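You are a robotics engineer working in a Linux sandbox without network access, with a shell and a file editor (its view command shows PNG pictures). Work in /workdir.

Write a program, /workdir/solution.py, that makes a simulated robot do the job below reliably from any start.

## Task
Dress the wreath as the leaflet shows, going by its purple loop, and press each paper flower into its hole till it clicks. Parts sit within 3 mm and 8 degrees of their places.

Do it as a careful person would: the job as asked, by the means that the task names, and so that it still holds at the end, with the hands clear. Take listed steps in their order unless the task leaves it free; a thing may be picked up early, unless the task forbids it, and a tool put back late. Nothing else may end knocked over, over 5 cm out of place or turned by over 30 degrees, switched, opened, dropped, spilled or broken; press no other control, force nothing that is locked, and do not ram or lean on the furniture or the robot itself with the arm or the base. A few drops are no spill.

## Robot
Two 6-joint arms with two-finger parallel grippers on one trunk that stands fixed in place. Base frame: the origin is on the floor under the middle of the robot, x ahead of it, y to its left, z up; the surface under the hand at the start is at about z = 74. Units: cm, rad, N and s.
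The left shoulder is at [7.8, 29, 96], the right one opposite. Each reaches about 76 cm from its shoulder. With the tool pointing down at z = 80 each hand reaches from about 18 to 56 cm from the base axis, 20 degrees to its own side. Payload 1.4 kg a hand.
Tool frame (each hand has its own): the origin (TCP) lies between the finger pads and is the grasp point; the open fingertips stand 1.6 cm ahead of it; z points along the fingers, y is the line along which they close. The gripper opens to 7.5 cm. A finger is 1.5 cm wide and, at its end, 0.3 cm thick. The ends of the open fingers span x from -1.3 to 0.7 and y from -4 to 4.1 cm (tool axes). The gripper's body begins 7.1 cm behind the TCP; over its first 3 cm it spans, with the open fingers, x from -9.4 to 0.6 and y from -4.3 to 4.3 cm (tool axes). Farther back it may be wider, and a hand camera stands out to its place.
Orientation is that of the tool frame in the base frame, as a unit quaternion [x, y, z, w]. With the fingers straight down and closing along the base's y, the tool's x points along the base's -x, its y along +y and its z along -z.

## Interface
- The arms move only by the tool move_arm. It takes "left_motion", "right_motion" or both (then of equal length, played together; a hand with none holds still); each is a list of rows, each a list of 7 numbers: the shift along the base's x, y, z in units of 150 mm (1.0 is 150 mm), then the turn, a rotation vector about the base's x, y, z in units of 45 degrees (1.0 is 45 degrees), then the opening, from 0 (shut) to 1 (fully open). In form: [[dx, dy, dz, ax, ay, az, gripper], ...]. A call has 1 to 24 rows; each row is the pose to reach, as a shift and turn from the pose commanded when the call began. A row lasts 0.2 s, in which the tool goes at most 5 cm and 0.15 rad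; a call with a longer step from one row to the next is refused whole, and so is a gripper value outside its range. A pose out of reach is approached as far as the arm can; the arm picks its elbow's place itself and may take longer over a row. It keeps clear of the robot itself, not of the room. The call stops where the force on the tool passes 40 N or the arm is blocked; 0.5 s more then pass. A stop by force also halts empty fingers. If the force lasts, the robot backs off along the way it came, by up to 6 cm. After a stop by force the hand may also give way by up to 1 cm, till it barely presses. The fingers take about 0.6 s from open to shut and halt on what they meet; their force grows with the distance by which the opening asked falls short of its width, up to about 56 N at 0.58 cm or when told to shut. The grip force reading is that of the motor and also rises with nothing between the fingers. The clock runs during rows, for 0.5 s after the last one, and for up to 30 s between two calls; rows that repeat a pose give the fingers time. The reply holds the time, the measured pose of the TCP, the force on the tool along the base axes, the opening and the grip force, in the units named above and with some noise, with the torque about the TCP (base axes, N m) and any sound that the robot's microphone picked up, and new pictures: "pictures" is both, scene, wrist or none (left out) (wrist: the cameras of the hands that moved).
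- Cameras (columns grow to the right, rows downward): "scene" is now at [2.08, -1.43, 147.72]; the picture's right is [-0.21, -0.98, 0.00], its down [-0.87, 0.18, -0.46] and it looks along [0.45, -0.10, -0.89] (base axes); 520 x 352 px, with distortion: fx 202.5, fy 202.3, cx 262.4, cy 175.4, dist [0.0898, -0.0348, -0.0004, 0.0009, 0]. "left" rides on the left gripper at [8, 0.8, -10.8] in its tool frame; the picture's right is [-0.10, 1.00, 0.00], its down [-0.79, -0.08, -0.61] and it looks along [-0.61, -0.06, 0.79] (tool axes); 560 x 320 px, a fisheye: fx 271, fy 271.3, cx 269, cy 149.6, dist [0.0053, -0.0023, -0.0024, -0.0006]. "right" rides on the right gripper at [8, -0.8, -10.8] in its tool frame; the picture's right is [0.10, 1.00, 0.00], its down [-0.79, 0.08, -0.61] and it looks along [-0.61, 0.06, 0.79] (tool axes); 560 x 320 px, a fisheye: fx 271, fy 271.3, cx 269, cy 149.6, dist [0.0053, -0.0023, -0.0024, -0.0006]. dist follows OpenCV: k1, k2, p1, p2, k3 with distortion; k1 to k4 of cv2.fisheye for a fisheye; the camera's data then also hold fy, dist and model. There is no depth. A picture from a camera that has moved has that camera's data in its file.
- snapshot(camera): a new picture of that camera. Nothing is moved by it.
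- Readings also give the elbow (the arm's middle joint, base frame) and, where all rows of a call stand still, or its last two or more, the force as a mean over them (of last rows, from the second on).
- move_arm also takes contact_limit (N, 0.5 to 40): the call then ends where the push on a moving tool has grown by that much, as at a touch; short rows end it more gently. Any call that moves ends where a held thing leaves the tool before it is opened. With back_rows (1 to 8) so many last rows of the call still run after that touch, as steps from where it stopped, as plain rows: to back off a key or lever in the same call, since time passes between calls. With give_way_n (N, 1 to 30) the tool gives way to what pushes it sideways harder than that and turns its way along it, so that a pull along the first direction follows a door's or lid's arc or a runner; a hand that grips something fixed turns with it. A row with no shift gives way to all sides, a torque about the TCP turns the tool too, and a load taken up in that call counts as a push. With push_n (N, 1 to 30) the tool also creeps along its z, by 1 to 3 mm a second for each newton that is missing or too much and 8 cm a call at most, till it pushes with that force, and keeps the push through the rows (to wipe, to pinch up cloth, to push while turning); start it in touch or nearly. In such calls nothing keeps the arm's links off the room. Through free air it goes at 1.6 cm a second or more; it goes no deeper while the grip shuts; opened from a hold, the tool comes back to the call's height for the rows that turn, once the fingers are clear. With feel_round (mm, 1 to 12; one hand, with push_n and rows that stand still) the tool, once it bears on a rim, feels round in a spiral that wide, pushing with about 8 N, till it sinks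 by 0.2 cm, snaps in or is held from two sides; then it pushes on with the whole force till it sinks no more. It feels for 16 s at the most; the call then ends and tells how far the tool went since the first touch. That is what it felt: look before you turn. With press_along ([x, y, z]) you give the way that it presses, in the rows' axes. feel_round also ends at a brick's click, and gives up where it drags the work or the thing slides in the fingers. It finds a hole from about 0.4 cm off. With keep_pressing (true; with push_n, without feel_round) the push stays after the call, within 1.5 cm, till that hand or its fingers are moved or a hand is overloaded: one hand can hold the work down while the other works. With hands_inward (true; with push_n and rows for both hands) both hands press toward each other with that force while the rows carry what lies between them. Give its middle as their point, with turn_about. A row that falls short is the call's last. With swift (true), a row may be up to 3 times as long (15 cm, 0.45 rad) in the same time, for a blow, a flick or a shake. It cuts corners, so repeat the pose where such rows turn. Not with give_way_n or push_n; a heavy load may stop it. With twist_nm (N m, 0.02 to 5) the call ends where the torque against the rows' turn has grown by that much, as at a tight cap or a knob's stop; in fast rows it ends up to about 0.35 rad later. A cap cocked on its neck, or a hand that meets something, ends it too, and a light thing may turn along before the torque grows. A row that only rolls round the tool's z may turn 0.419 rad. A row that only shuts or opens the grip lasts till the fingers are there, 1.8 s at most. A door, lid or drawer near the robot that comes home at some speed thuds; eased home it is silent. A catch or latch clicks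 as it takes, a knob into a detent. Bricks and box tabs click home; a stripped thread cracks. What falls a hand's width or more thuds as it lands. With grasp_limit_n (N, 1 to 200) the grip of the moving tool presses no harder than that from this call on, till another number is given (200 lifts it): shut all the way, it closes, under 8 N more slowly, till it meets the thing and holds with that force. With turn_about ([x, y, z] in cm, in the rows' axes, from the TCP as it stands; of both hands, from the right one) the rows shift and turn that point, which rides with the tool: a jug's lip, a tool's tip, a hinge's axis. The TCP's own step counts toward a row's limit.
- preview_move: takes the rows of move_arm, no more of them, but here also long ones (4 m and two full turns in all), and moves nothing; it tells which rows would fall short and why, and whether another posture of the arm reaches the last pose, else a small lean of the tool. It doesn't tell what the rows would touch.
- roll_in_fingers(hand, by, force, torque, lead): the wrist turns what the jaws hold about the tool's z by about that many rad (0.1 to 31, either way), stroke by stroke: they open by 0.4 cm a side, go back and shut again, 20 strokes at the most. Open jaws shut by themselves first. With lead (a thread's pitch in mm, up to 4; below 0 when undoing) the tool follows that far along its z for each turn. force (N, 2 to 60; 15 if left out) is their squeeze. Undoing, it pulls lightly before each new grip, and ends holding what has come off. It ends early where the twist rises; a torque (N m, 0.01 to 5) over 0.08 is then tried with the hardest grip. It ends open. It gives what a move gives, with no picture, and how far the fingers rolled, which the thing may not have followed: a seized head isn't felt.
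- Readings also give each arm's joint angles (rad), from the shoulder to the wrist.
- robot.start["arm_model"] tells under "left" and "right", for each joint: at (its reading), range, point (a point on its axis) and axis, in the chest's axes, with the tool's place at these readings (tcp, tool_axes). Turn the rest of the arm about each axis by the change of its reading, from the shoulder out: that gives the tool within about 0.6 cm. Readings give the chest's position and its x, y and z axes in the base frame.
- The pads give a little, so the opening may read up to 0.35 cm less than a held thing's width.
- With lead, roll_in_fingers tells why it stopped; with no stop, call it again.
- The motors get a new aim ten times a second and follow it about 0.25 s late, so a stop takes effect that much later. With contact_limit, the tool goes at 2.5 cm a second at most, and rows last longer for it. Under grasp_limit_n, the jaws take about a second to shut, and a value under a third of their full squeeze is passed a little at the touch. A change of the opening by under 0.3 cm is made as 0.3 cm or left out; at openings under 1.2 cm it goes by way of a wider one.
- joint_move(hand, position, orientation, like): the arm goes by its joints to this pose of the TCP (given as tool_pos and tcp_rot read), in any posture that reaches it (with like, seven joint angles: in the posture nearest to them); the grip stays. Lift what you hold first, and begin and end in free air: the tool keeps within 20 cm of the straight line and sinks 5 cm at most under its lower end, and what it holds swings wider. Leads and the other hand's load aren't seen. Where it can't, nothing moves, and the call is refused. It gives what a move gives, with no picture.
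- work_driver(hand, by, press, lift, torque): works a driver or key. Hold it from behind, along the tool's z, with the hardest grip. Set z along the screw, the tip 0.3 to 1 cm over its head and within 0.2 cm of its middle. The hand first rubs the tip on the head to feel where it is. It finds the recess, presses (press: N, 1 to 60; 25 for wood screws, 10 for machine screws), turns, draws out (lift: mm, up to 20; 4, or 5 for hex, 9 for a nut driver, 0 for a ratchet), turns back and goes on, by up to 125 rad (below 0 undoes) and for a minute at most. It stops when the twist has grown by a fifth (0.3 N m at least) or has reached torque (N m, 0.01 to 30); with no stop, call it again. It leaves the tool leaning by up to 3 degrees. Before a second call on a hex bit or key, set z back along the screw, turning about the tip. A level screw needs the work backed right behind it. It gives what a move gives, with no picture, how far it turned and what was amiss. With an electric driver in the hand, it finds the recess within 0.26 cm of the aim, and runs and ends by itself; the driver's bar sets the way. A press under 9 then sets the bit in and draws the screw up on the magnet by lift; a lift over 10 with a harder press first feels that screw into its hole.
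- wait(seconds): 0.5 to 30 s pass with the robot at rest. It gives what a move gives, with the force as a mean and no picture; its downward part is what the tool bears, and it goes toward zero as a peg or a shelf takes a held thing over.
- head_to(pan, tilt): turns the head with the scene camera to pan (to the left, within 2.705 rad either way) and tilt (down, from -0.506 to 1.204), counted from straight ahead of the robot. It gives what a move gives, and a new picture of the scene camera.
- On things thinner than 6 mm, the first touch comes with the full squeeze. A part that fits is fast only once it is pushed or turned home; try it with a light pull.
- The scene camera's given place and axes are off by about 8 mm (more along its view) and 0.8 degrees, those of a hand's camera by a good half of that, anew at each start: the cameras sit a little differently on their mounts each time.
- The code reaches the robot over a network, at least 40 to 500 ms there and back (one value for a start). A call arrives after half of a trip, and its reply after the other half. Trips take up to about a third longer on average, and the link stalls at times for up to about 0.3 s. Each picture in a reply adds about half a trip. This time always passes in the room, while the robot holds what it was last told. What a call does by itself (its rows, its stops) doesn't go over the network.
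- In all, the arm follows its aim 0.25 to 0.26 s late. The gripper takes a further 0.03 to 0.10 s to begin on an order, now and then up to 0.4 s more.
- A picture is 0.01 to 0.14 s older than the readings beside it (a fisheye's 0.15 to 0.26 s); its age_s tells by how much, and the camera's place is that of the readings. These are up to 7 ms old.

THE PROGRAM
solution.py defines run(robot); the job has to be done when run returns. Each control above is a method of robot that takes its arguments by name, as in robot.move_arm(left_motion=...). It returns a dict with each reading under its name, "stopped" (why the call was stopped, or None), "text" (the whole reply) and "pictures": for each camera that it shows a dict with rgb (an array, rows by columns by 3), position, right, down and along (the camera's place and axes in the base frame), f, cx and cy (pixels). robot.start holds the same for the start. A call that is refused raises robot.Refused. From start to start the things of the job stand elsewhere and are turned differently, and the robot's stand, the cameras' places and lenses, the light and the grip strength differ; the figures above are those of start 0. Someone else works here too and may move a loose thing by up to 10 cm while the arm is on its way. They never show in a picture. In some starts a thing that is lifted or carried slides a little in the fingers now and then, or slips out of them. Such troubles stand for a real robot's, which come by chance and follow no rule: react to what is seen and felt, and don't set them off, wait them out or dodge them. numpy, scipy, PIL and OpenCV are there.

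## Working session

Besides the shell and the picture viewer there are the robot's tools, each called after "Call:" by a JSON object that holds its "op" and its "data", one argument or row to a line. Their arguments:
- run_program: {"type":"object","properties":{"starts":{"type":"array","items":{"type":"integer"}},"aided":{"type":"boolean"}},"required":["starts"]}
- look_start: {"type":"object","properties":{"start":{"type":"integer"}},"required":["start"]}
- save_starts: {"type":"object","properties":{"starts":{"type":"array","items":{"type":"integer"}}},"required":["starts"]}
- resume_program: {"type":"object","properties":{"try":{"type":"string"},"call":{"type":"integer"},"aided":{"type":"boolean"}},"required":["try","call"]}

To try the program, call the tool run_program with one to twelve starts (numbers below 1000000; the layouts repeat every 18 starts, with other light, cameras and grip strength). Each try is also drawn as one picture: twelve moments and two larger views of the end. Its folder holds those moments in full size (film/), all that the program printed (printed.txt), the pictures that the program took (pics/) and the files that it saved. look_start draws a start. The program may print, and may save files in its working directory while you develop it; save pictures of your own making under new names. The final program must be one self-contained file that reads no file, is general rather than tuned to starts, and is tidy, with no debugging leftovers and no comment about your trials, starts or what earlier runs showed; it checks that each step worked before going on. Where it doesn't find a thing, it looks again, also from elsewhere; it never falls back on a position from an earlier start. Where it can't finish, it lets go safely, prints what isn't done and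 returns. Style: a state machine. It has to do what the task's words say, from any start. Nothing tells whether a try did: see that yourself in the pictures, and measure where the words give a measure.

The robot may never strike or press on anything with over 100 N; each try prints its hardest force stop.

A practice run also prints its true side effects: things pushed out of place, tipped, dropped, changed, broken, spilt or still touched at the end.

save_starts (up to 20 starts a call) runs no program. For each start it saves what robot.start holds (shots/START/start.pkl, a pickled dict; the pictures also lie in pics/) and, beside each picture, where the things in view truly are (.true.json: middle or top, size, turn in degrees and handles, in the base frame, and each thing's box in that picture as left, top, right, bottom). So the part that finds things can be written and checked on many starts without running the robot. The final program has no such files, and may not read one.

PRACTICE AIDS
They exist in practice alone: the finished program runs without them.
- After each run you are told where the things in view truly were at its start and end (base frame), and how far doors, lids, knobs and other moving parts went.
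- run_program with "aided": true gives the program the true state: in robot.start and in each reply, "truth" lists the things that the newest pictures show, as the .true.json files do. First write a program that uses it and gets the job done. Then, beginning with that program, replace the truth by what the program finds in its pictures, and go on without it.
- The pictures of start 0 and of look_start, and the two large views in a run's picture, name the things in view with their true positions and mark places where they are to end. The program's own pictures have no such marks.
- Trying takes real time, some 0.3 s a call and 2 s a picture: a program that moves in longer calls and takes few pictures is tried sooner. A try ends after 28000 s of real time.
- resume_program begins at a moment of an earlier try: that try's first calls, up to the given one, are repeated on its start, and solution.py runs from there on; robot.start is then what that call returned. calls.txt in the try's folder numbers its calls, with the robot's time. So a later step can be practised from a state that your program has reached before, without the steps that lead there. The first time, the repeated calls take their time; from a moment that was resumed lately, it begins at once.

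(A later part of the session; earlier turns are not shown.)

Call:
{"op": "run_program", "data": {
  "starts": [13,31,49,85,16933,103,121,139],
  "aided": true
}}

```text
start 13: the program ran to its end; ended at 286 s after 138 calls; force stops 0; side effects: none; picture: runs/029_start13/film.png
truly, at the start (base frame, cm): leafy wreath ring middle [39.7, 7.2, 75.2], turned -90.0 degrees; peony head middle [44.6, 45.0, 76.5], turned 179.0 degrees; rose head middle [43.5, -34.8, 75.2], turned -105.0 degrees; chrysanthemum head middle [20.1, -18.1, 76.2], turned 67.0 degrees; hydrangea head middle [44.8, 34.8, 77.4], turned -99.0 degrees; rose head middle [17.9, -9.5, 75.2], turned -91.0 degrees; rose head middle [53.2, 35.6, 75.2], turned -166.0 degrees; peony head middle [30.4, -33.0, 76.5], turned 76.0 degrees; chrysanthemum head middle [24.8, 18.9, 76.1], turned 121.0 degrees; rose head middle [35.1, 45.7, 75.2], turned 159.0 degrees; hydrangea head middle [48.1, -25.7, 77.4], turned -90.0 degrees; rose head middle [32.0, -14.7, 76.2], turned 132.0 degrees; chrysanthemum head middle [37.5, 35.9, 77.0], turned -99.0 degrees; peony head middle [55.0, -15.8, 76.5], turned 40.0 degrees; rose head middle [22.0, 44.7, 75.2], turned -75.0 degrees; chrysanthemum head middle [62.6, 42.0, 76.2], turned 126.0 degrees
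truly, at the end (base frame, cm): leafy wreath ring middle [39.7, 7.2, 75.2], turned -90.0 degrees; peony head middle [44.6, 45.0, 76.5], turned 179.0 degrees; rose head middle [43.5, -34.8, 75.2], turned -105.0 degrees; chrysanthemum head middle [31.5, -0.9, 76.7], turned -40.0 degrees; hydrangea head middle [44.8, 34.8, 77.4], turned -99.0 degrees; rose head middle [17.9, -9.5, 75.2], turned -91.0 degrees; rose head middle [53.2, 35.6, 75.2], turned -166.0 degrees; peony head middle [30.4, -33.0, 76.5], turned 76.0 degrees; chrysanthemum head middle [24.8, 18.9, 76.1], turned 121.0 degrees; rose head middle [35.1, 45.7, 75.2], turned 159.0 degrees; hydrangea head middle [48.1, -25.7, 77.4], turned -90.0 degrees; rose head middle [32.0, -14.7, 76.2], turned 132.0 degrees; chrysanthemum head middle [37.5, 35.9, 77.0], turned -99.0 degrees; peony head middle [55.0, -15.8, 76.5], turned 40.0 degrees; rose head middle [22.0, 44.7, 75.2], turned -75.0 degrees; chrysanthemum head middle [62.6, 42.0, 76.2], turned 126.0 degrees
Not done: holes [1, 2, 3, 4, 5, 7, 8, 9, 10, 11, 12, 13, 14, 15], counted clockwise from the loop.

start 31: the program ran to its end; ended at 353 s after 144 calls; force stops 0; side effects: none; picture: runs/029_start31/film.png
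truly, at the start (base frame, cm): leafy wreath ring middle [39.7, 7.2, 75.2], turned -90.0 degrees; peony head middle [44.6, 45.0, 76.5], turned 179.0 degrees; rose head middle [43.5, -34.8, 75.2], turned -105.0 degrees; chrysanthemum head middle [20.1, -18.1, 76.2], turned 67.0 degrees; hydrangea head middle [44.8, 34.8, 77.4], turned -99.0 degrees; rose head middle [17.9, -9.5, 75.2], turned -91.0 degrees; rose head middle [53.2, 35.6, 75.2], turned -166.0 degrees; peony head middle [30.4, -33.0, 76.5], turned 76.0 degrees; chrysanthemum head middle [24.8, 18.9, 76.1], turned 121.0 degrees; rose head middle [35.1, 45.7, 75.2], turned 159.0 degrees; hydrangea head middle [48.1, -25.7, 77.4], turned -90.0 degrees; rose head middle [32.0, -14.7, 76.2], turned 132.0 degrees; chrysanthemum head middle [37.5, 35.9, 77.0], turned -99.0 degrees; peony head middle [55.0, -15.8, 76.5], turned 40.0 degrees; rose head middle [22.0, 44.7, 75.2], turned -75.0 degrees; chrysanthemum head middle [62.6, 42.0, 76.2], turned 126.0 degrees
truly, at the end (base frame, cm): leafy wreath ring middle [39.6, 7.3, 75.2], turned -90.0 degrees; peony head middle [44.6, 45.0, 76.5], turned 179.0 degrees; rose head middle [43.5, -34.8, 75.2], turned -105.0 degrees; chrysanthemum head middle [31.4, -0.8, 76.7], turned -75.0 degrees; hydrangea head middle [44.8, 34.8, 77.4], turned -99.0 degrees; rose head middle [17.9, -9.5, 75.2], turned -91.0 degrees; rose head middle [53.2, 35.6, 75.2], turned -166.0 degrees; peony head middle [30.4, -33.0, 76.5], turned 76.0 degrees; chrysanthemum head middle [24.8, 18.9, 76.1], turned 121.0 degrees; rose head middle [35.1, 45.7, 75.2], turned 159.0 degrees; hydrangea head middle [48.1, -25.7, 77.4], turned -90.0 degrees; rose head middle [32.0, -14.7, 76.2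], turned 132.0 degrees; chrysanthemum head middle [37.5, 35.9, 77.0], turned -99.0 degrees; peony head middle [55.0, -15.8, 76.5], turned 40.0 degrees; rose head middle [22.0, 44.7, 75.2], turned -75.0 degrees; chrysanthemum head middle [62.6, 42.0, 76.2], turned 126.0 degrees
Not done: holes [1, 2, 3, 4, 5, 7, 8, 9, 10, 11, 12, 13, 14, 15], counted clockwise from the loop.

start 49: the program ran to its end; ended at 292 s after 140 calls; force stops 0; side effects: none; picture: runs/029_start49/film.png
truly, at the start (base frame, cm): leafy wreath ring middle [39.7, 7.2, 75.2], turned -90.0 degrees; peony head middle [44.6, 45.0, 76.5], turned 179.0 degrees; rose head middle [43.5, -34.8, 75.2], turned -105.0 degrees; chrysanthemum head middle [20.1, -18.1, 76.2], turned 67.0 degrees; hydrangea head middle [44.8, 34.8, 77.4], turned -99.0 degrees; rose head middle [17.9, -9.5, 75.2], turned -91.0 degrees; rose head middle [53.2, 35.6, 75.2], turned -166.0 degrees; peony head middle [30.4, -33.0, 76.5], turned 76.0 degrees; chrysanthemum head middle [24.8, 18.9, 76.1], turned 121.0 degrees; rose head middle [35.1, 45.7, 75.2], turned 159.0 degrees; hydrangea head middle [48.1, -25.7, 77.4], turned -90.0 degrees; rose head middle [32.0, -14.7, 76.2], turned 132.0 degrees; chrysanthemum head middle [37.5, 35.9, 77.0], turned -99.0 degrees; peony head middle [55.0, -15.8, 76.5], turned 40.0 degrees; rose head middle [22.0, 44.7, 75.2], turned -75.0 degrees; chrysanthemum head middle [62.6, 42.0, 76.2], turned 126.0 degrees
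truly, at the end (base frame, cm): leafy wreath ring middle [39.7, 7.2, 75.2], turned -88.0 degrees; peony head middle [44.6, 45.0, 76.5], turned 179.0 degrees; rose head middle [43.5, -34.8, 75.2], turned -105.0 degrees; chrysanthemum head middle [20.1, -18.1, 76.2], turned 67.0 degrees; hydrangea head middle [44.8, 34.8, 77.4], turned -99.0 degrees; rose head middle [53.2, 35.6, 75.2], turned -166.0 degrees; peony head middle [30.4, -33.0, 76.5], turned 76.0 degrees; chrysanthemum head middle [39.5, 17.9, 76.7], turned 163.0 degrees; rose head middle [35.1, 45.7, 75.2], turned 159.0 degrees; hydrangea head middle [48.1, -25.7, 77.4], turned -90.0 degrees; rose head middle [32.0, -14.7, 76.2], turned 132.0 degrees; chrysanthemum head middle [37.5, 35.9, 77.0], turned -99.0 degrees; peony head middle [55.0, -15.8, 76.5], turned 40.0 degrees; rose head middle [22.0, 44.7, 75.2], turned -75.0 degrees; chrysanthemum head middle [62.6, 42.0, 76.2], turned 126.0 degrees; flower block middle [33.2, 32.8, 75.1], turned -99.0 degrees
Not done: holes [1, 2, 3, 4, 5, 6, 7, 8, 9, 10, 11, 13, 14, 15], counted clockwise from the loop.

start 85: the program ran to its end; ended at 327 s after 138 calls; force stops 0; side effects: none; picture: runs/029_start85/film.png
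truly, at the start (base frame, cm): leafy wreath ring middle [39.7, 7.2, 75.2], turned -90.0 degrees; peony head middle [44.6, 45.0, 76.5], turned 179.0 degrees; rose head middle [43.5, -34.8, 75.2], turned -105.0 degrees; chrysanthemum head middle [20.1, -18.1, 76.2], turned 67.0 degrees; hydrangea head middle [44.8, 34.8, 77.4], turned -99.0 degrees; rose head middle [17.9, -9.5, 75.2], turned -91.0 degrees; rose head middle [53.2, 35.6, 75.2], turned -166.0 degrees; peony head middle [30.4, -33.0, 76.5], turned 76.0 degrees; chrysanthemum head middle [24.8, 18.9, 76.1], turned 121.0 degrees; rose head middle [35.1, 45.7, 75.2], turned 159.0 degrees; hydrangea head middle [48.1, -25.7, 77.4], turned -90.0 degrees; rose head middle [32.0, -14.7, 76.2], turned 132.0 degrees; chrysanthemum head middle [37.5, 35.9, 77.0], turned -99.0 degrees; peony head middle [55.0, -15.8, 76.5], turned 40.0 degrees; rose head middle [22.0, 44.7, 75.2], turned -75.0 degrees; chrysanthemum head middle [62.6, 42.0, 76.2], turned 126.0 degrees
truly, at the end (base frame, cm): leafy wreath ring middle [39.7, 7.2, 75.2], turned -90.0 degrees; peony head middle [44.6, 45.0, 76.5], turned 179.0 degrees; rose head middle [43.5, -34.8, 75.2], turned -105.0 degrees; chrysanthemum head middle [31.5, -0.9, 76.7], turned -36.0 degrees; hydrangea head middle [44.8, 34.8, 77.4], turned -99.0 degrees; rose head middle [17.9, -9.5, 75.2], turned -91.0 degrees; rose head middle [53.2, 35.6, 75.2], turned -166.0 degrees; peony head middle [30.4, -33.0, 76.5], turned 76.0 degrees; chrysanthemum head middle [24.8, 18.9, 76.1], turned 121.0 degrees; rose head middle [35.1, 45.7, 75.2], turned 159.0 degrees; hydrangea head middle [48.1, -25.7, 77.4], turned -90.0 degrees; rose head middle [32.0, -14.7, 76.2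], turned 132.0 degrees; chrysanthemum head middle [37.5, 35.9, 77.0], turned -99.0 degrees; peony head middle [55.0, -15.8, 76.5], turned 40.0 degrees; rose head middle [22.0, 44.7, 75.2], turned -75.0 degrees; chrysanthemum head middle [62.6, 42.0, 76.2], turned 126.0 degrees
Not done: holes [1, 2, 3, 4, 5, 7, 8, 9, 10, 11, 12, 13, 14, 15], counted clockwise from the loop.

start 16933: the program ran to its end; ended at 547 s after 286 calls; force stops 0; side effects: wreath red0 is still touched; wreath white2 is still touched; picture: runs/029_start16933/film.png
truly, at the start (base frame, cm): leafy wreath ring middle [39.7, 7.2, 75.2], turned -90.0 degrees; peony head middle [44.6, 45.0, 76.5], turned 179.0 degrees; rose head middle [43.5, -34.8, 75.2], turned -105.0 degrees; chrysanthemum head middle [20.1, -18.1, 76.2], turned 67.0 degrees; hydrangea head middle [44.8, 34.8, 77.4], turned -99.0 degrees; rose head middle [17.9, -9.5, 75.2], turned -91.0 degrees; rose head middle [53.2, 35.6, 75.2], turned -166.0 degrees; peony head middle [30.4, -33.0, 76.5], turned 76.0 degrees; chrysanthemum head middle [24.8, 18.9, 76.1], turned 121.0 degrees; rose head middle [35.1, 45.7, 75.2], turned 159.0 degrees; hydrangea head middle [48.1, -25.7, 77.4], turned -90.0 degrees; rose head middle [32.0, -14.7, 76.2], turned 132.0 degrees; chrysanthemum head middle [37.5, 35.9, 77.0], turned -99.0 degrees; peony head middle [55.0, -15.8, 76.5], turned 40.0 degrees; rose head middle [22.0, 44.7, 75.2], turned -75.0 degrees; chrysanthemum head middle [62.6, 42.0, 76.2], turned 126.0 degrees
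truly, at the end (base frame, cm): leafy wreath ring middle [39.7, 7.5, 75.2], turned -92.0 degrees; peony head middle [44.6, 45.0, 76.5], turned 179.0 degrees; rose head middle [43.5, -34.8, 75.2], turned -105.0 degrees; chrysanthemum head middle [20.1, -18.1, 76.2], turned 67.0 degrees; hydrangea head middle [44.8, 34.8, 77.4], turned -99.0 degrees; rose head middle [16.5, -10.4, 75.0], turned -105.0 degrees; rose head middle [53.2, 35.6, 75.2], turned -166.0 degrees; peony head middle [30.4, -33.0, 76.5], turned 76.0 degrees; chrysanthemum head middle [24.8, 18.9, 76.1], turned 121.0 degrees; rose head middle [35.1, 45.7, 75.2], turned 159.0 degrees; hydrangea head middle [48.2, -25.7, 77.4], turned -89.0 degrees; chrysanthemum head middle [37.5, 35.9, 77.0], turned -99.0 degrees; peony head middle [55.0, -15.8, 76.5], turned 40.0 degrees; rose head middle [22.0, 44.7, 75.2], turned -75.0 degrees; chrysanthemum head middle [62.6, 42.0, 76.2], turned 126.0 degrees; flower block middle [37.0, -22.2, 75.1], turned -89.0 degrees
Not done: holes [1, 2, 3, 4, 5, 6, 7, 8, 9, 10, 11, 12, 13, 14, 15], counted clockwise from the loop.

start 103: the program ran to its end; ended at 298 s after 144 calls; force stops 0; side effects: none; picture: runs/029_start103/film.png
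truly, at the start (base frame, cm): leafy wreath ring middle [39.7, 7.2, 75.2], turned -90.0 degrees; peony head middle [44.6, 45.0, 76.5], turned 179.0 degrees; rose head middle [43.6, -34.8, 75.2], turned -105.0 degrees; chrysanthemum head middle [20.1, -18.1, 76.2], turned 67.0 degrees; hydrangea head middle [44.8, 34.8, 77.4], turned -99.0 degrees; rose head middle [17.9, -9.5, 75.2], turned -91.0 degrees; rose head middle [53.2, 35.7, 75.2], turned -166.0 degrees; peony head middle [30.4, -33.0, 76.5], turned 76.0 degrees; chrysanthemum head middle [24.8, 18.9, 76.1], turned 121.0 degrees; rose head middle [35.1, 45.7, 75.2], turned 159.0 degrees; hydrangea head middle [48.1, -25.7, 77.4], turned -90.0 degrees; rose head middle [32.0, -14.7, 76.2], turned 132.0 degrees; chrysanthemum head middle [37.5, 35.9, 77.0], turned -99.0 degrees; peony head middle [55.0, -15.8, 76.5], turned 40.0 degrees; rose head middle [22.0, 44.7, 75.2], turned -75.0 degrees; chrysanthemum head middle [62.6, 42.0, 76.2], turned 126.0 degrees
truly, at the end (base frame, cm): leafy wreath ring middle [39.8, 7.2, 75.2], turned -90.0 degrees; peony head middle [44.6, 45.0, 76.5], turned 179.0 degrees; rose head middle [43.6, -34.8, 75.2], turned -105.0 degrees; chrysanthemum head middle [31.6, -0.9, 76.7], turned -37.0 degrees; hydrangea head middle [44.8, 34.8, 77.4], turned -99.0 degrees; rose head middle [17.9, -9.5, 75.2], turned -91.0 degrees; rose head middle [53.2, 35.7, 75.2], turned -166.0 degrees; peony head middle [30.4, -33.0, 76.5], turned 76.0 degrees; chrysanthemum head middle [24.8, 18.9, 76.1], turned 121.0 degrees; rose head middle [35.1, 45.7, 75.2], turned 159.0 degrees; hydrangea head middle [48.1, -25.7, 77.4], turned -90.0 degrees; rose head middle [32.0, -14.7, 76.2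], turned 132.0 degrees; chrysanthemum head middle [37.5, 35.9, 77.0], turned -99.0 degrees; peony head middle [55.0, -15.8, 76.5], turned 40.0 degrees; rose head middle [22.0, 44.7, 75.2], turned -75.0 degrees; chrysanthemum head middle [62.6, 42.0, 76.2], turned 126.0 degrees
Not done: holes [1, 2, 3, 4, 5, 7, 8, 9, 10, 11, 12, 13, 14, 15], counted clockwise from the loop.

start 121: the program ran to its end; ended at 380 s after 163 calls; force stops 1, the hardest at 40 N; side effects: none; picture: runs/029_start121/film.png
truly, at the start (base frame, cm): leafy wreath ring middle [39.7, 7.2, 75.2], turned -90.0 degrees; peony head middle [44.6, 45.0, 76.5], turned 179.0 degrees; rose head middle [43.5, -34.8, 75.2], turned -105.0 degrees; chrysanthemum head middle [20.1, -18.1, 76.2], turned 67.0 degrees; hydrangea head middle [44.8, 34.8, 77.4], turned -99.0 degrees; rose head middle [17.9, -9.5, 75.2], turned -91.0 degrees; rose head middle [53.2, 35.6, 75.2], turned -166.0 degrees; peony head middle [30.4, -33.0, 76.5], turned 76.0 degrees; chrysanthemum head middle [24.8, 18.9, 76.1], turned 121.0 degrees; rose head middle [35.1, 45.7, 75.2], turned 159.0 degrees; hydrangea head middle [48.1, -25.7, 77.4], turned -90.0 degrees; rose head middle [32.0, -14.7, 76.2], turned 132.0 degrees; chrysanthemum head middle [37.5, 35.9, 77.0], turned -99.0 degrees; peony head middle [55.0, -15.8, 76.5], turned 40.0 degrees; rose head middle [22.0, 44.7, 75.2], turned -75.0 degrees; chrysanthemum head middle [62.6, 42.0, 76.2], turned 126.0 degrees
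truly, at the end (base frame, cm): leafy wreath ring middle [39.7, 7.2, 75.2], turned -90.0 degrees; peony head middle [44.6, 45.0, 76.5], turned 179.0 degrees; rose head middle [43.5, -34.8, 75.2], turned -105.0 degrees; chrysanthemum head middle [20.1, -18.1, 76.2], turned 67.0 degrees; hydrangea head middle [44.8, 34.8, 77.4], turned -99.0 degrees; rose head middle [49.3, 9.3, 76.8], turned -120.0 degrees; rose head middle [53.2, 35.6, 75.2], turned -166.0 degrees; peony head middle [30.4, -33.0, 76.5], turned 76.0 degrees; chrysanthemum head middle [24.8, 18.9, 76.1], turned 121.0 degrees; rose head middle [35.1, 45.7, 75.2], turned 159.0 degrees; hydrangea head middle [48.1, -25.7, 77.4], turned -90.0 degrees; rose head middle [32.0, -14.7, 76.2], turned 132.0 degrees; chrysanthemum head middle [37.5, 35.9, 77.0], turned -99.0 degrees; peony head middle [55.0, -15.8, 76.5], turned 40.0 degrees; rose head middle [22.0, 44.7, 75.2], turned -75.0 degrees; chrysanthemum head middle [62.6, 42.0, 76.2], turned 126.0 degrees
Not done: holes [1, 2, 3, 4, 5, 6, 7, 8, 9, 10, 11, 12, 13, 14], counted clockwise from the loop.

start 139: the program ran to its end; ended at 368 s after 149 calls; force stops 0; side effects: none; picture: runs/029_start139/film.png
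truly, at the start (base frame, cm): leafy wreath ring middle [39.7, 7.2, 75.2], turned -90.0 degrees; peony head middle [44.6, 45.0, 76.5], turned 179.0 degrees; rose head middle [43.5, -34.8, 75.2], turned -105.0 degrees; chrysanthemum head middle [20.1, -18.1, 76.2], turned 67.0 degrees; hydrangea head middle [44.8, 34.8, 77.4], turned -99.0 degrees; rose head middle [17.9, -9.5, 75.2], turned -91.0 degrees; rose head middle [53.2, 35.6, 75.2], turned -166.0 degrees; peony head middle [30.4, -33.0, 76.5], turned 76.0 degrees; chrysanthemum head middle [24.8, 18.9, 76.1], turned 121.0 degrees; rose head middle [35.1, 45.7, 75.2], turned 159.0 degrees; hydrangea head middle [48.1, -25.7, 77.4], turned -90.0 degrees; rose head middle [32.0, -14.7, 76.2], turned 132.0 degrees; chrysanthemum head middle [37.5, 35.9, 77.0], turned -99.0 degrees; peony head middle [55.0, -15.8, 76.5], turned 40.0 degrees; rose head middle [22.0, 44.7, 75.2], turned -75.0 degrees; chrysanthemum head middle [62.6, 42.0, 76.2], turned 126.0 degrees
truly, at the end (base frame, cm): leafy wreath ring middle [39.7, 7.2, 75.2], turned -90.0 degrees; peony head middle [44.6, 45.0, 76.5], turned 179.0 degrees; rose head middle [43.5, -34.8, 75.2], turned -105.0 degrees; chrysanthemum head middle [20.1, -18.1, 76.2], turned 67.0 degrees; hydrangea head middle [44.8, 34.8, 77.4], turned -99.0 degrees; rose head middle [49.3, 9.4, 76.8], turned 177.0 degrees; rose head middle [53.2, 35.6, 75.2], turned -166.0 degrees; peony head middle [30.4, -33.0, 76.5], turned 76.0 degrees; chrysanthemum head middle [24.8, 18.9, 76.1], turned 121.0 degrees; rose head middle [35.1, 45.7, 75.2], turned 159.0 degrees; hydrangea head middle [48.1, -25.7, 77.4], turned -90.0 degrees; rose head middle [32.0, -14.7, 76.2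], turned 132.0 degrees; chrysanthemum head middle [37.5, 35.9, 77.0], turned -99.0 degrees; peony head middle [55.0, -15.8, 76.5], turned 40.0 degrees; rose head middle [22.0, 44.7, 75.2], turned -75.0 degrees; chrysanthemum head middle [62.6, 42.0, 76.2], turned 126.0 degrees
Not done: holes [1, 2, 3, 4, 5, 6, 7, 8, 9, 10, 11, 12, 13, 14], counted clockwise from the loop.
```

```bash
cd /workdir; for s in 13 49 16933 121; do echo == $s; grep -vE 'fit t|seated|calib|peg|stray|eyelet|contact|PREPARE' runs/029_start$s/notes.txt | sed -E 's/ hole [0-9]+ cpu.*//; s/clock [0-9.]+ //' | cut -c1-180 | awk 'NR>1 && NR<48'; done
```

```text
== 13
61: SURVEY left  hole None cpu 17
62:    ghost red [ 62.5 -56.8  76.8] ? tries 50
62: INSPECT right yellow [ 21.  -18.   76.8] ? tries 0
68:    locate True 2 yellow [ 20.  -17.5  76.6] t0 az0 tries 0.25 centre [ 20.  -17.5  76.1] truth chrys [20.1, -18.1, 76.2] t0
68: PLAN right yellow [ 20.  -17.5  76.6] t0 az0 tries 0.25
68:    grasp left cost 9.55 head/lean/side [-128, 38, -19] [ 5.79 -0.03  0.89  0.11] slant 38 skew -19 gap -0.02 4
68:    grasp right cost 9.57 head/lean/side [-22, -27, 6] [ 7.35 -0.05  0.45 -0.16] slant -27 skew 6 gap 0.73 31
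68: TAKE right yellow [ 20.  -17.5  76.6] t0 az0 tries 0.25
71:    locate True 3 yellow [ 20.  -17.5  76.7] t0 az-180 tries 0.25 centre [ 20.  -17.5  76.2] truth chrys [20.1, -18.1, 76.2] t0
71:    grasp right cost 9.38 head/lean/side [-24, -28, 4] [ 7.32 -0.01  0.59 -0.3 ] slant -28 skew 4 gap 0.76 17
74:    locate True 4 yellow [ 19.9 -17.5  76.7] t0 az180 tries 0.25 centre [ 19.9 -17.5  76.2] truth chrys [20.1, -18.1, 76.2] t0
74:    lastlook True kin [ 0.07  0.24 -0.02] seen [ 0.   -0.05 -0.  ] waist [-0.08  0.18  0.57] clear 1.0 elbow 2.12
77: CARRY right yellow [ 19.9 -17.5  76.7] t0 az180 tries 0.25
78:    hold waist [-0.08  0.    0.57] slant -28 skew 4 tip [-1.35 -0.18  2.94] -> waist [-0.23 -0.    0.53] slant -28 skew 4 tip [-1.5 -0.2  2.9] o 3.7 tilt 0 [ 20.9 -18.4  83.1] t
78:    insertion 5 35.2 heading 356 neighbours False False
78: LAY_DOWN right yellow [ 19.9 -17.5  76.7] t0 az180 tries 0.25
78:    lay 0.0 [ 34.46 -20.5   78.34] tilt 53 az -63
83: SURVEY right yellow [ 34.5 -20.5  78.1] t52 az-63 tries 0.5
87:    ghost red [ 62.2 -56.5  76.8] ? tries 50
87: PLAN right yellow [ 34.5 -20.5  78.1] t52 az-63 tries 0.5
87:    grasp left cost 8.18 head/lean/side [-58, 24, 2] [6.99 0.01 0.61 0.26] slant 76 skew -3 gap 0.58 18
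87:    grasp right cost 1.83 head/lean/side [-62, -20, 0] [ 7.19 -0.06  0.56 -0.15] slant 32 skew -1 gap 0.85 1
87: INSPECT right yellow [ 34.5 -20.5  78.1] t52 az-63 tries 0.5
93:    locate True 2 yellow [ 34.4 -20.9  77.9] t52 az-52 tries 0.75 centre [ 34.2 -20.6  77.6] truth chrys [34.4, -20.8, 77.6] t52
93: PLAN right yellow [ 34.4 -20.9  77.9] t52 az-52 tries 0.75
93:    grasp left cost 8.41 head/lean/side [-46, 26, 1] [ 7.05 -0.1   0.65  0.17] slant 78 skew -4 gap 0.44 18
93:    grasp right cost 2.11 head/lean/side [-53, -20, -1] [ 7.01  0.13  0.62 -0.3 ] slant 32 skew 0 gap 0.6 1
93: TAKE right yellow [ 34.4 -20.9  77.9] t52 az-52 tries 0.75
96:    locate True 3 yellow [ 34.3 -20.8  77.8] t52 az-51 tries 0.75 centre [ 34.1 -20.5  77.5] truth chrys [34.4, -20.8, 77.6] t52
96:    grasp right cost 2.04 head/lean/side [-53, -20, 0] [ 7.44  0.01  0.58 -0.2 ] slant 32 skew 1 gap 0.6 19
99:    locate True 4 yellow [ 34.3 -20.8  77.8] t52 az-51 tries 0.75 centre [ 34.  -20.5  77.5] truth chrys [34.4, -20.8, 77.6] t52
99:    lastlook True kin [0.2  0.14 0.06] seen [-0.01 -0.04  0.01] waist [0.04 0.1  0.65] clear 1.0 elbow 1.72
102: CARRY right yellow [ 34.3 -20.8  77.8] t52 az-51 tries 0.75
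103:    hold waist [0.04 0.   0.65] slant 33 skew 2 tip [ 1.5  -0.08  2.93] -> waist [-0.13 -0.05  0.61] slant 32 skew 3 tip [ 1.28 -0.18  2.9 ] o 3.64 tilt 51 [ 34.6 -21.4  84.4] 
103:    insertion 5 2.49 heading 72 neighbours False False
103: APPROACH right yellow [ 34.3 -20.8  77.8] t52 az-51 tries 0.75
106:    hold waist [-0.13 -0.05  0.61] slant 32 skew 3 tip [ 1.28 -0.18  2.9 ] -> waist [-0.13  0.07  0.61] slant 29 skew 11 tip [ 1.17 -0.46  2.92] o 3.64 tilt 9 [31.4 -1.1 83.2] 
107: CARRY right yellow [ 34.3 -20.8  77.8] t52 az-51 tries 0.75
108:    hold waist [-0.13  0.07  0.61] slant 29 skew 11 tip [ 1.17 -0.46  2.92] -> waist [-0.14  0.06  0.62] slant 31 skew 11 tip [ 1.21 -0.47  2.9 ] o 3.64 tilt 8 [31.4 -1.1 83.2]
108:    insertion 5 4.76 heading 64 neighbours False False
108: APPROACH right yellow [ 34.3 -20.8  77.8] t52 az-51 tries 0.75
111:    hold waist [-0.14  0.06  0.62] slant 31 skew 11 tip [ 1.21 -0.47  2.9 ] -> waist [-0.2  0.   0.6] slant 31 skew 12 tip [ 1.17 -0.55  2.86] o 3.64 tilt 1 [31.3 -1.  83.5] tr
112: THREAD right yellow [ 34.3 -20.8  77.8] t52 az-51 tries 0.75
121: PRESS right yellow [ 34.3 -20.8  77.8] t52 az-51 tries 0.75
122:    threaded True [ 0.22  0.09 -1.03] tilt 1 waist [-0.22  0.    0.59] slant 31 skew 11 tip [ 1.15 -0.51  2.86] true z -1.0 ] t3
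124:    pressed 21.0 lever [-6.6 -4.8  0.9] o 3.7 true z -1.0 ] t3
== 49
59: SURVEY left  hole None cpu 18
60:    ghost red [ 63.2 -57.   76.8] ? tries 50
60: INSPECT left yellow [25.2 19.  76.8] ? tries 0
66:    locate True 2 yellow [24.9 18.9 75.7] t114 az59 tries 0.25 centre [24.7 18.5 75.9] truth chrys [24.8, 18.9, 76.1] t114
66: PLAN left yellow [24.9 18.9 75.7] t114 az59 tries 0.25
66:    grasp left cost 11.3 head/lean/side [64, -23, -14] [ 7.44  0.35  0.96 -0.08] slant 91 skew 1 gap 0.09 19
66:    grasp right cost 15.36 head/lean/side [74, 8, -1] [ 5.18 -0.43  0.81  0.22] slant 123 skew -13 gap -0.06 20
66: TAKE left yellow [24.9 18.9 75.7] t114 az59 tries 0.25
69:    locate True 3 yellow [24.9 19.  75.7] t114 az60 tries 0.25 centre [24.7 18.6 75.9] truth chrys [24.8, 18.9, 76.1] t114
69:    grasp left cost 11.34 head/lean/side [64, -23, -13] [ 7.5   0.29  1.   -0.2 ] slant 91 skew 2 gap 0.08 19
72:    locate True 4 yellow [25.  19.  75.7] t114 az60 tries 0.25 centre [24.8 18.6 75.9] truth chrys [24.8, 18.9, 76.1] t114
72:    lastlook True kin [-0.28 -0.45  0.25] seen [-0.03 -0.04 -0.02] waist [-0.46 -0.2   1.24] clear 1.0 elbow 2.42
75:    locate True 4 yellow [24.9 19.  75.7] t114 az59 tries 0.25 centre [24.7 18.6 75.9] truth chrys [24.8, 18.9, 76.1] t114
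75:    lastlook True kin [ 0.18  0.4  -0.06] seen [ 0.01  0.05 -0.01] waist [0.04 0.74 0.93] clear 1.0 elbow 2.41
78: CARRY left yellow [24.9 19.  75.7] t114 az59 tries 0.25
79:    hold waist [0.04 0.   0.93] slant 91 skew 1 tip [ 2.74 -0.05  0.88] -> waist [-0.09 -0.02  0.95] slant 95 skew 17 tip [ 2.48 -0.82  0.74] o 3.63 tilt 122 [26.  19.4 82.8] tr
79:    insertion 11 140.48 heading 68 neighbours False False
79: LAY_DOWN left yellow [24.9 19.  75.7] t114 az59 tries 0.25
79:    lay 0.0 [40.83 28.66 77.97] tilt 55 az -67
84: SURVEY left yellow [40.8 28.7 77.9] t52 az-67 tries 0.5
87:    ghost red [ 63.  -56.8  76.8] ? tries 50
87: PLAN left yellow [40.8 28.7 77.9] t52 az-67 tries 0.5
87:    grasp left cost 2.01 head/lean/side [-68, -20, 0] [ 7.3   0.19  0.53 -0.13] slant 32 skew 1 gap 0.68 19
87:    grasp right cost 7.36 head/lean/side [-61, -21, 27] [ 6.41 -0.4   1.18 -0.4 ] slant 32 skew 12 gap -0.05 19
87: INSPECT left yellow [40.8 28.7 77.9] t52 az-67 tries 0.5
93:    locate True 2 yellow [40.5 28.2 77.8] t52 az-65 tries 0.75 centre [40.3 28.5 77.5] truth chrys [40.3, 28.9, 77.6] t52
93: PLAN left yellow [40.5 28.2 77.8] t52 az-65 tries 0.75
93:    grasp left cost 2.15 head/lean/side [-63, -20, 0] [ 6.69  0.08  0.63 -0.06] slant 32 skew -1 gap 0.62 1
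93:    grasp right cost 6.64 head/lean/side [5, 17, 36] [7.5  0.56 0.92 0.01] slant 34 skew -14 gap 0.19 19
93: TAKE left yellow [40.5 28.2 77.8] t52 az-65 tries 0.75
96:    locate True 3 yellow [40.5 28.2 77.9] t52 az-61 tries 0.75 centre [40.3 28.5 77.6] truth chrys [40.3, 28.9, 77.6] t52
96:    grasp left cost 2.02 head/lean/side [-62, -20, 0] [ 7.    0.11  0.59 -0.15] slant 32 skew 1 gap 0.67 19
99:    locate True 4 yellow [40.4 28.2 77.9] t52 az-61 tries 0.75 centre [40.3 28.6 77.6] truth chrys [40.3, 28.9, 77.6] t52
99:    lastlook True kin [0.07 0.17 0.  ] seen [ 0.06 -0.    0.02] waist [-0.02  0.29  0.61] clear 1.0 elbow 1.38
102: CARRY left yellow [40.4 28.2 77.9] t52 az-61 tries 0.75
103:    hold waist [-0.02  0.    0.61] slant 32 skew 1 tip [ 1.4  -0.03  2.9 ] -> waist [-0.18 -0.05  0.57] slant 31 skew -3 tip [1.22 0.09 2.88] o 3.63 tilt 52 [40.8 27.2 84.5] tr
103:    insertion 11 2.94 heading 328 neighbours False False
103: APPROACH left yellow [40.4 28.2 77.9] t52 az-61 tries 0.75
106:    hold waist [-0.18 -0.05  0.57] slant 31 skew -3 tip [1.22 0.09 2.88] -> waist [-0.23 -0.    0.67] slant 30 skew 0 tip [1.1  0.02 3.02] o 3.63 tilt 3 [39.7 17.7 83.2] truth 
107: THREAD left yellow [40.4 28.2 77.9] t52 az-61 tries 0.75
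115:    land 6 [-1.5  1.3]
123: PRESS left yellow [40.4 28.2 77.9] t52 az-61 tries 0.75
124:    threaded True [ 0.38 -0.04 -1.03] tilt 2 waist [-0.27 -0.    0.68] slant 31 skew -3 tip [1.1  0.13 3.01] true z -0.9 ] t4
126:    pressed 21.0 lever [-7.3  1.6 -0.2] o 3.69 true z -1.0 ] t4
128:    threaded True [ 0.41  0.03 -1.02] tilt 4 waist [-0.29 -0.    0.71] slant 31 skew -4 tip [1.11 0.21 3.01] true z -0.9 ] t4
128: PUSH_HOME left yellow [40.4 28.2 77.9] t52 az-61 tries 0.75
== 16933
61: SURVEY left  hole None cpu 18
62: SWEEP left  hole None cpu 19
67: SURVEY right  hole None cpu 20
68: INSPECT left red [17.5 -7.8 76.8] ? tries 0
75:    locate True 2 red [17.4 -9.  76. ] t63 az81 tries 0.25 centre [ 17.2 -10.1  75.4] truth rose  [17.9, -9.5, 75.2] t63
75: PLAN left red [17.4 -9.  76. ] t63 az81 tries 0.25
75:    grasp left cost 19.1 head/lean/side [-17, -31, -29] [ 4.79 -0.04  1.13 -0.05] slant -39 skew 34 gap 0.04 43
75:    grasp right cost 20.88 head/lean/side [-12, -32, -30] [4.98 0.22 1.01 0.02] slant -35 skew 33 gap 0.0 42
75: SURVEY left 
79: PLAN left red [17.4 -9.  76. ] t63 az81 tries 1.25
79:    grasp left cost 19.98 head/lean/side [-12, -32, -14] [ 5.11 -0.12  0.54  0.02] slant -36 skew 49 gap -0.15 43
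79:    grasp right cost 21.52 head/lean/side [-7, -36, -8] [ 5.95  0.02  0.46 -0.05] slant -32 skew 55 gap -0.78 42
79: INSPECT left red [17.4 -9.  76. ] t63 az81 tries 1.25
86:    locate True 2 red [17.5 -8.9 76. ] t63 az86 tries 1.5 centre [ 17.4 -10.   75.4] truth rose  [17.9, -9.5, 75.2] t63
86: PLAN left red [17.5 -8.9 76. ] t63 az86 tries 1.5
86:    grasp left cost 18.6 head/lean/side [-19, -29, -33] [ 4.74  0.    1.01 -0.06] slant -45 skew 28 gap -0.22 43
86:    grasp right cost 21.37 head/lean/side [-10, -33, -30] [ 5.05  0.14  0.78 -0.11] slant -39 skew 32 gap -0.19 42
86: TAKE left red [17.5 -8.9 76. ] t63 az86 tries 1.5
89:    locate True 3 red [17.3 -9.  75.9] t63 az85 tries 1.5 centre [ 17.2 -10.1  75.4] truth rose  [17.9, -9.5, 75.2] t63
89:    grasp left cost 18.99 head/lean/side [-13, -33, -29] [ 5.01  0.24  1.01 -0.13] slant -42 skew 34 gap -0.03 43
92:    locate True 4 red [17.4 -9.  76. ] t63 az85 tries 1.5 centre [ 17.3 -10.1  75.4] truth rose  [17.9, -9.5, 75.2] t63
92:    lastlook True kin [0.03 0.13 0.4 ] seen [-0.03 -0.02 -0.01] waist [-0.15  0.35  1.4 ] clear 1.0 elbow 1.15
95:    locate True 4 red [17.4 -9.  76. ] t63 az85 tries 1.5 centre [ 17.3 -10.1  75.4] truth rose  [17.9, -9.5, 75.2] t63
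95:    lastlook True kin [0.05 0.09 0.33] seen [-0.04  0.01 -0.06] waist [-0.15  0.33  1.28] clear 1.0 elbow 1.16
98:    !! move_arm stopped in row 6 (left hand): the held thing left the tool; the commanded pose is now the measured one []
100: CARRY left red [17.4 -9.  76. ] t63 az85 tries 1.5
102: SURVEY left red [17.4 -9.  76. ] t63 az85 tries 1.5
105: SWEEP left red [17.4 -9.  76. ] t63 az85 tries 1.5
110: SURVEY right red [17.4 -9.  76. ] t63 az85 tries 1.5
111: INSPECT left red [17.  -9.2 76.8] ? tries 0
118:    locate True 2 red [ 17.1 -10.7  75.9] t63 az13 tries 0.25 centre [ 16.  -11.   75.3] truth rose  [16.5, -10.4, 75.0] t58
118: PLAN left red [ 17.1 -10.7  75.9] t63 az13 tries 0.25
118:    grasp left cost 8.78 head/lean/side [25, -40, 9] [ 6.21  0.24  0.8  -0.01] slant 22 skew -6 gap -0.01 42
118:    grasp right cost 13.49 head/lean/side [17, -37, 0] [ 5.66  0.18  0.57 -0.06] slant 26 skew -4 gap -1.06 42
118: TAKE left red [ 17.1 -10.7  75.9] t63 az13 tries 0.25
121:    locate True 3 red [ 17.  -10.7  75.8] t63 az14 tries 0.25 centre [ 15.9 -10.9  75.3] truth rose  [16.5, -10.4, 75.0] t58
121:    grasp left cost 8.51 head/lean/side [25, -39, 11] [ 5.18  0.17  0.76 -0.03] slant 23 skew -4 gap 0.19 42
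124:    locate True 4 red [ 17.  -10.7  75.9] t63 az11 tries 0.25 centre [ 16.  -10.9  75.3] truth rose  [16.5, -10.4, 75.0] t58
124:    lastlook True kin [ 0.1  -0.09  0.55] seen [-0.   -0.03 -0.03] waist [-0.05  0.05  1.27] clear 1.0 elbow 1.07
127:    locate True 4 red [ 17.  -10.7  75.8] t63 az13 tries 0.25 centre [ 15.9 -11.   75.3] truth rose  [16.5, -10.4, 75.0] t58
127:    lastlook True kin [0.01 0.01 0.55] seen [ 0.03 -0.01  0.04] waist [-0.11  0.17  1.35] clear 1.0 elbow 1.07
129:    !! move_arm  ["left hand out of reach, approached as far as the arm can: row 13 (row 13: the arm would meet the robot's body; short by 0.7 cm and 0.0 rad)"]
130:    descend failed [ 0.31 -0.05  0.43] [-0.5, -0.4, 0.9]
131: SURVEY left red [ 17.  -10.7  75.8] ? tries 1.25
134: INSPECT left red [ 17.  -10.7  75.8] ? tries 1.25
141:    locate True 2 red [ 17.1 -10.7  75.8] t63 az13 tries 1.5 centre [ 16.1 -11.   75.3] truth rose  [16.5, -10.4, 75.0] t58
== 121
59: SURVEY left  hole None cpu 20
60: SWEEP left  hole None cpu 22
65: SURVEY right  hole None cpu 23
66: INSPECT left red [17.5 -7.8 76.8] ? tries 0
73:    locate True 2 red [17.6 -9.  75.9] t63 az79 tries 0.25 centre [ 17.4 -10.1  75.3] truth rose  [17.9, -9.5, 75.2] t63
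73: PLAN left red [17.6 -9.  75.9] t63 az79 tries 0.25
73:    grasp left cost 19.18 head/lean/side [-16, -30, -29] [ 4.99  0.18  1.22 -0.11] slant -35 skew 34 gap 0.01 43
73:    grasp right cost 20.94 head/lean/side [-17, -29, -32] [ 4.6  -0.1   1.16  0.24] slant -35 skew 31 gap 0.1 1
73: SURVEY left 
76: PLAN left red [17.6 -9.  75.9] t63 az79 tries 1.25
76:    grasp left cost 19.05 head/lean/side [-12, -30, -19] [ 5.07  0.1   0.93 -0.22] slant -31 skew 44 gap 0.01 42
76:    grasp right cost 20.61 head/lean/side [-11, -32, -31] [ 5.02  0.22  0.93 -0.01] slant -32 skew 32 gap -0.0 1
76: INSPECT left red [17.6 -9.  75.9] t63 az79 tries 1.25
83:    locate True 2 red [17.5 -9.  76.1] t63 az82 tries 1.5 centre [ 17.3 -10.1  75.5] truth rose  [17.9, -9.5, 75.2] t63
83: PLAN left red [17.5 -9.  76.1] t63 az82 tries 1.5
83:    grasp left cost 17.99 head/lean/side [-17, -32, -32] [ 4.66 -0.01  0.95 -0.06] slant -41 skew 30 gap 0.02 43
83:    grasp right cost 21.93 head/lean/side [-14, -31, -27] [ 5.1  -0.14  1.16  0.04] slant -38 skew 36 gap -0.0 42
83: TAKE left red [17.5 -9.  76.1] t63 az82 tries 1.5
86:    locate True 3 red [17.5 -9.  76.1] t63 az81 tries 1.5 centre [ 17.3 -10.1  75.5] truth rose  [17.9, -9.5, 75.2] t63
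86:    grasp left cost 18.26 head/lean/side [-17, -31, -31] [ 4.94 -0.03  1.    0.08] slant -39 skew 31 gap -0.0 43
89:    locate True 4 red [17.5 -9.  76.1] t63 az81 tries 1.5 centre [ 17.3 -10.1  75.5] truth rose  [17.9, -9.5, 75.2] t63
89:    lastlook True kin [0.18 0.02 0.72] seen [-0.    0.05 -0.04] waist [0.03 0.04 1.68] clear 1.0 elbow 1.15
91:    !! move_arm stopped in row 16 (left hand): the force on the tool passed its limit at 40 N (the readings are from after the stop); the commanded pose is now the measured one 
92:    descend failed [0.69 0.11 0.57] [0.0, -0.1, -0.2]
93: SURVEY left red [17.5 -9.  76.1] ? tries 2.5
96: INSPECT left red [17.5 -9.  76.1] ? tries 2.5
103:    locate True 2 red [17.7 -9.  76.1] t63 az82 tries 2.75 centre [ 17.6 -10.1  75.5] truth rose  [17.9, -9.5, 75.2] t63
103: PLAN left red [17.7 -9.  76.1] t63 az82 tries 2.75
103:    grasp left cost 18.28 head/lean/side [-13, -35, -11] [ 6.09  0.02  0.23 -0.26] slant -41 skew 52 gap -0.16 43
103:    grasp right cost 20.23 head/lean/side [-9, -35, -8] [ 5.64  0.15  0.69 -0.25] slant -36 skew 55 gap -0.7 42
103: TAKE left red [17.7 -9.  76.1] t63 az82 tries 2.75
106:    locate True 3 red [17.4 -9.  76. ] t63 az81 tries 2.75 centre [ 17.2 -10.1  75.4] truth rose  [17.9, -9.5, 75.2] t63
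106:    grasp left cost 17.85 head/lean/side [-12, -34, -5] [ 5.72  0.    0.58 -0.18] slant -38 skew 58 gap -0.03 42
109:    locate True 4 red [17.5 -8.9 76. ] t63 az82 tries 2.75 centre [ 17.3 -10.   75.4] truth rose  [17.9, -9.5, 75.2] t63
109:    lastlook True kin [-0.1  -0.13  0.14] seen [-0.01  0.09 -0.02] waist [-0.26 -0.04  0.71] clear 1.0 elbow 0.79
112: CARRY left red [17.5 -8.9 76. ] t63 az82 tries 2.75
113:    hold waist [-0.26 -0.    0.71] slant -39 skew 58 tip [-1.46 -3.05  2.19] -> waist [-0.25  0.02  0.83] slant -40 skew 50 tip [-1.71 -2.76  2.59] o 3.45 tilt 57 [ 19.5 -10.  
113:    insertion 14 54.54 heading 224 neighbours False False
113: LAY_DOWN left red [17.5 -8.9 76. ] t63 az82 tries 2.75
113:    lay 0.0 [ 31.69 -23.41  79.15] tilt 61 az 20
118: SURVEY left red [ 31.7 -23.4  79.1] t63 az20 tries 3.0
122: INSPECT right red [ 31.5 -26.   76.8] ? tries 3.0
128:    locate True 2 red [ 31.2 -25.6  78. ] t63 az-39 tries 3.25 centre [ 30.3 -24.9  77.4] truth rose  [30.5, -25.1, 77.4] t64
128: PLAN right red [ 31.2 -25.6  78. ] t63 az-39 tries 3.25
128:    grasp left cost 7.34 head/lean/side [-48, 32, -2] [ 6.76 -0.03  0.54  0.08] slant 95 skew 6 gap 0.34 0
128:    grasp right cost 2.07 head/lean/side [-25, -25, -1] [ 6.03 -0.15  0.62 -0.16] slant 38 skew -13 gap 0.48 24
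```

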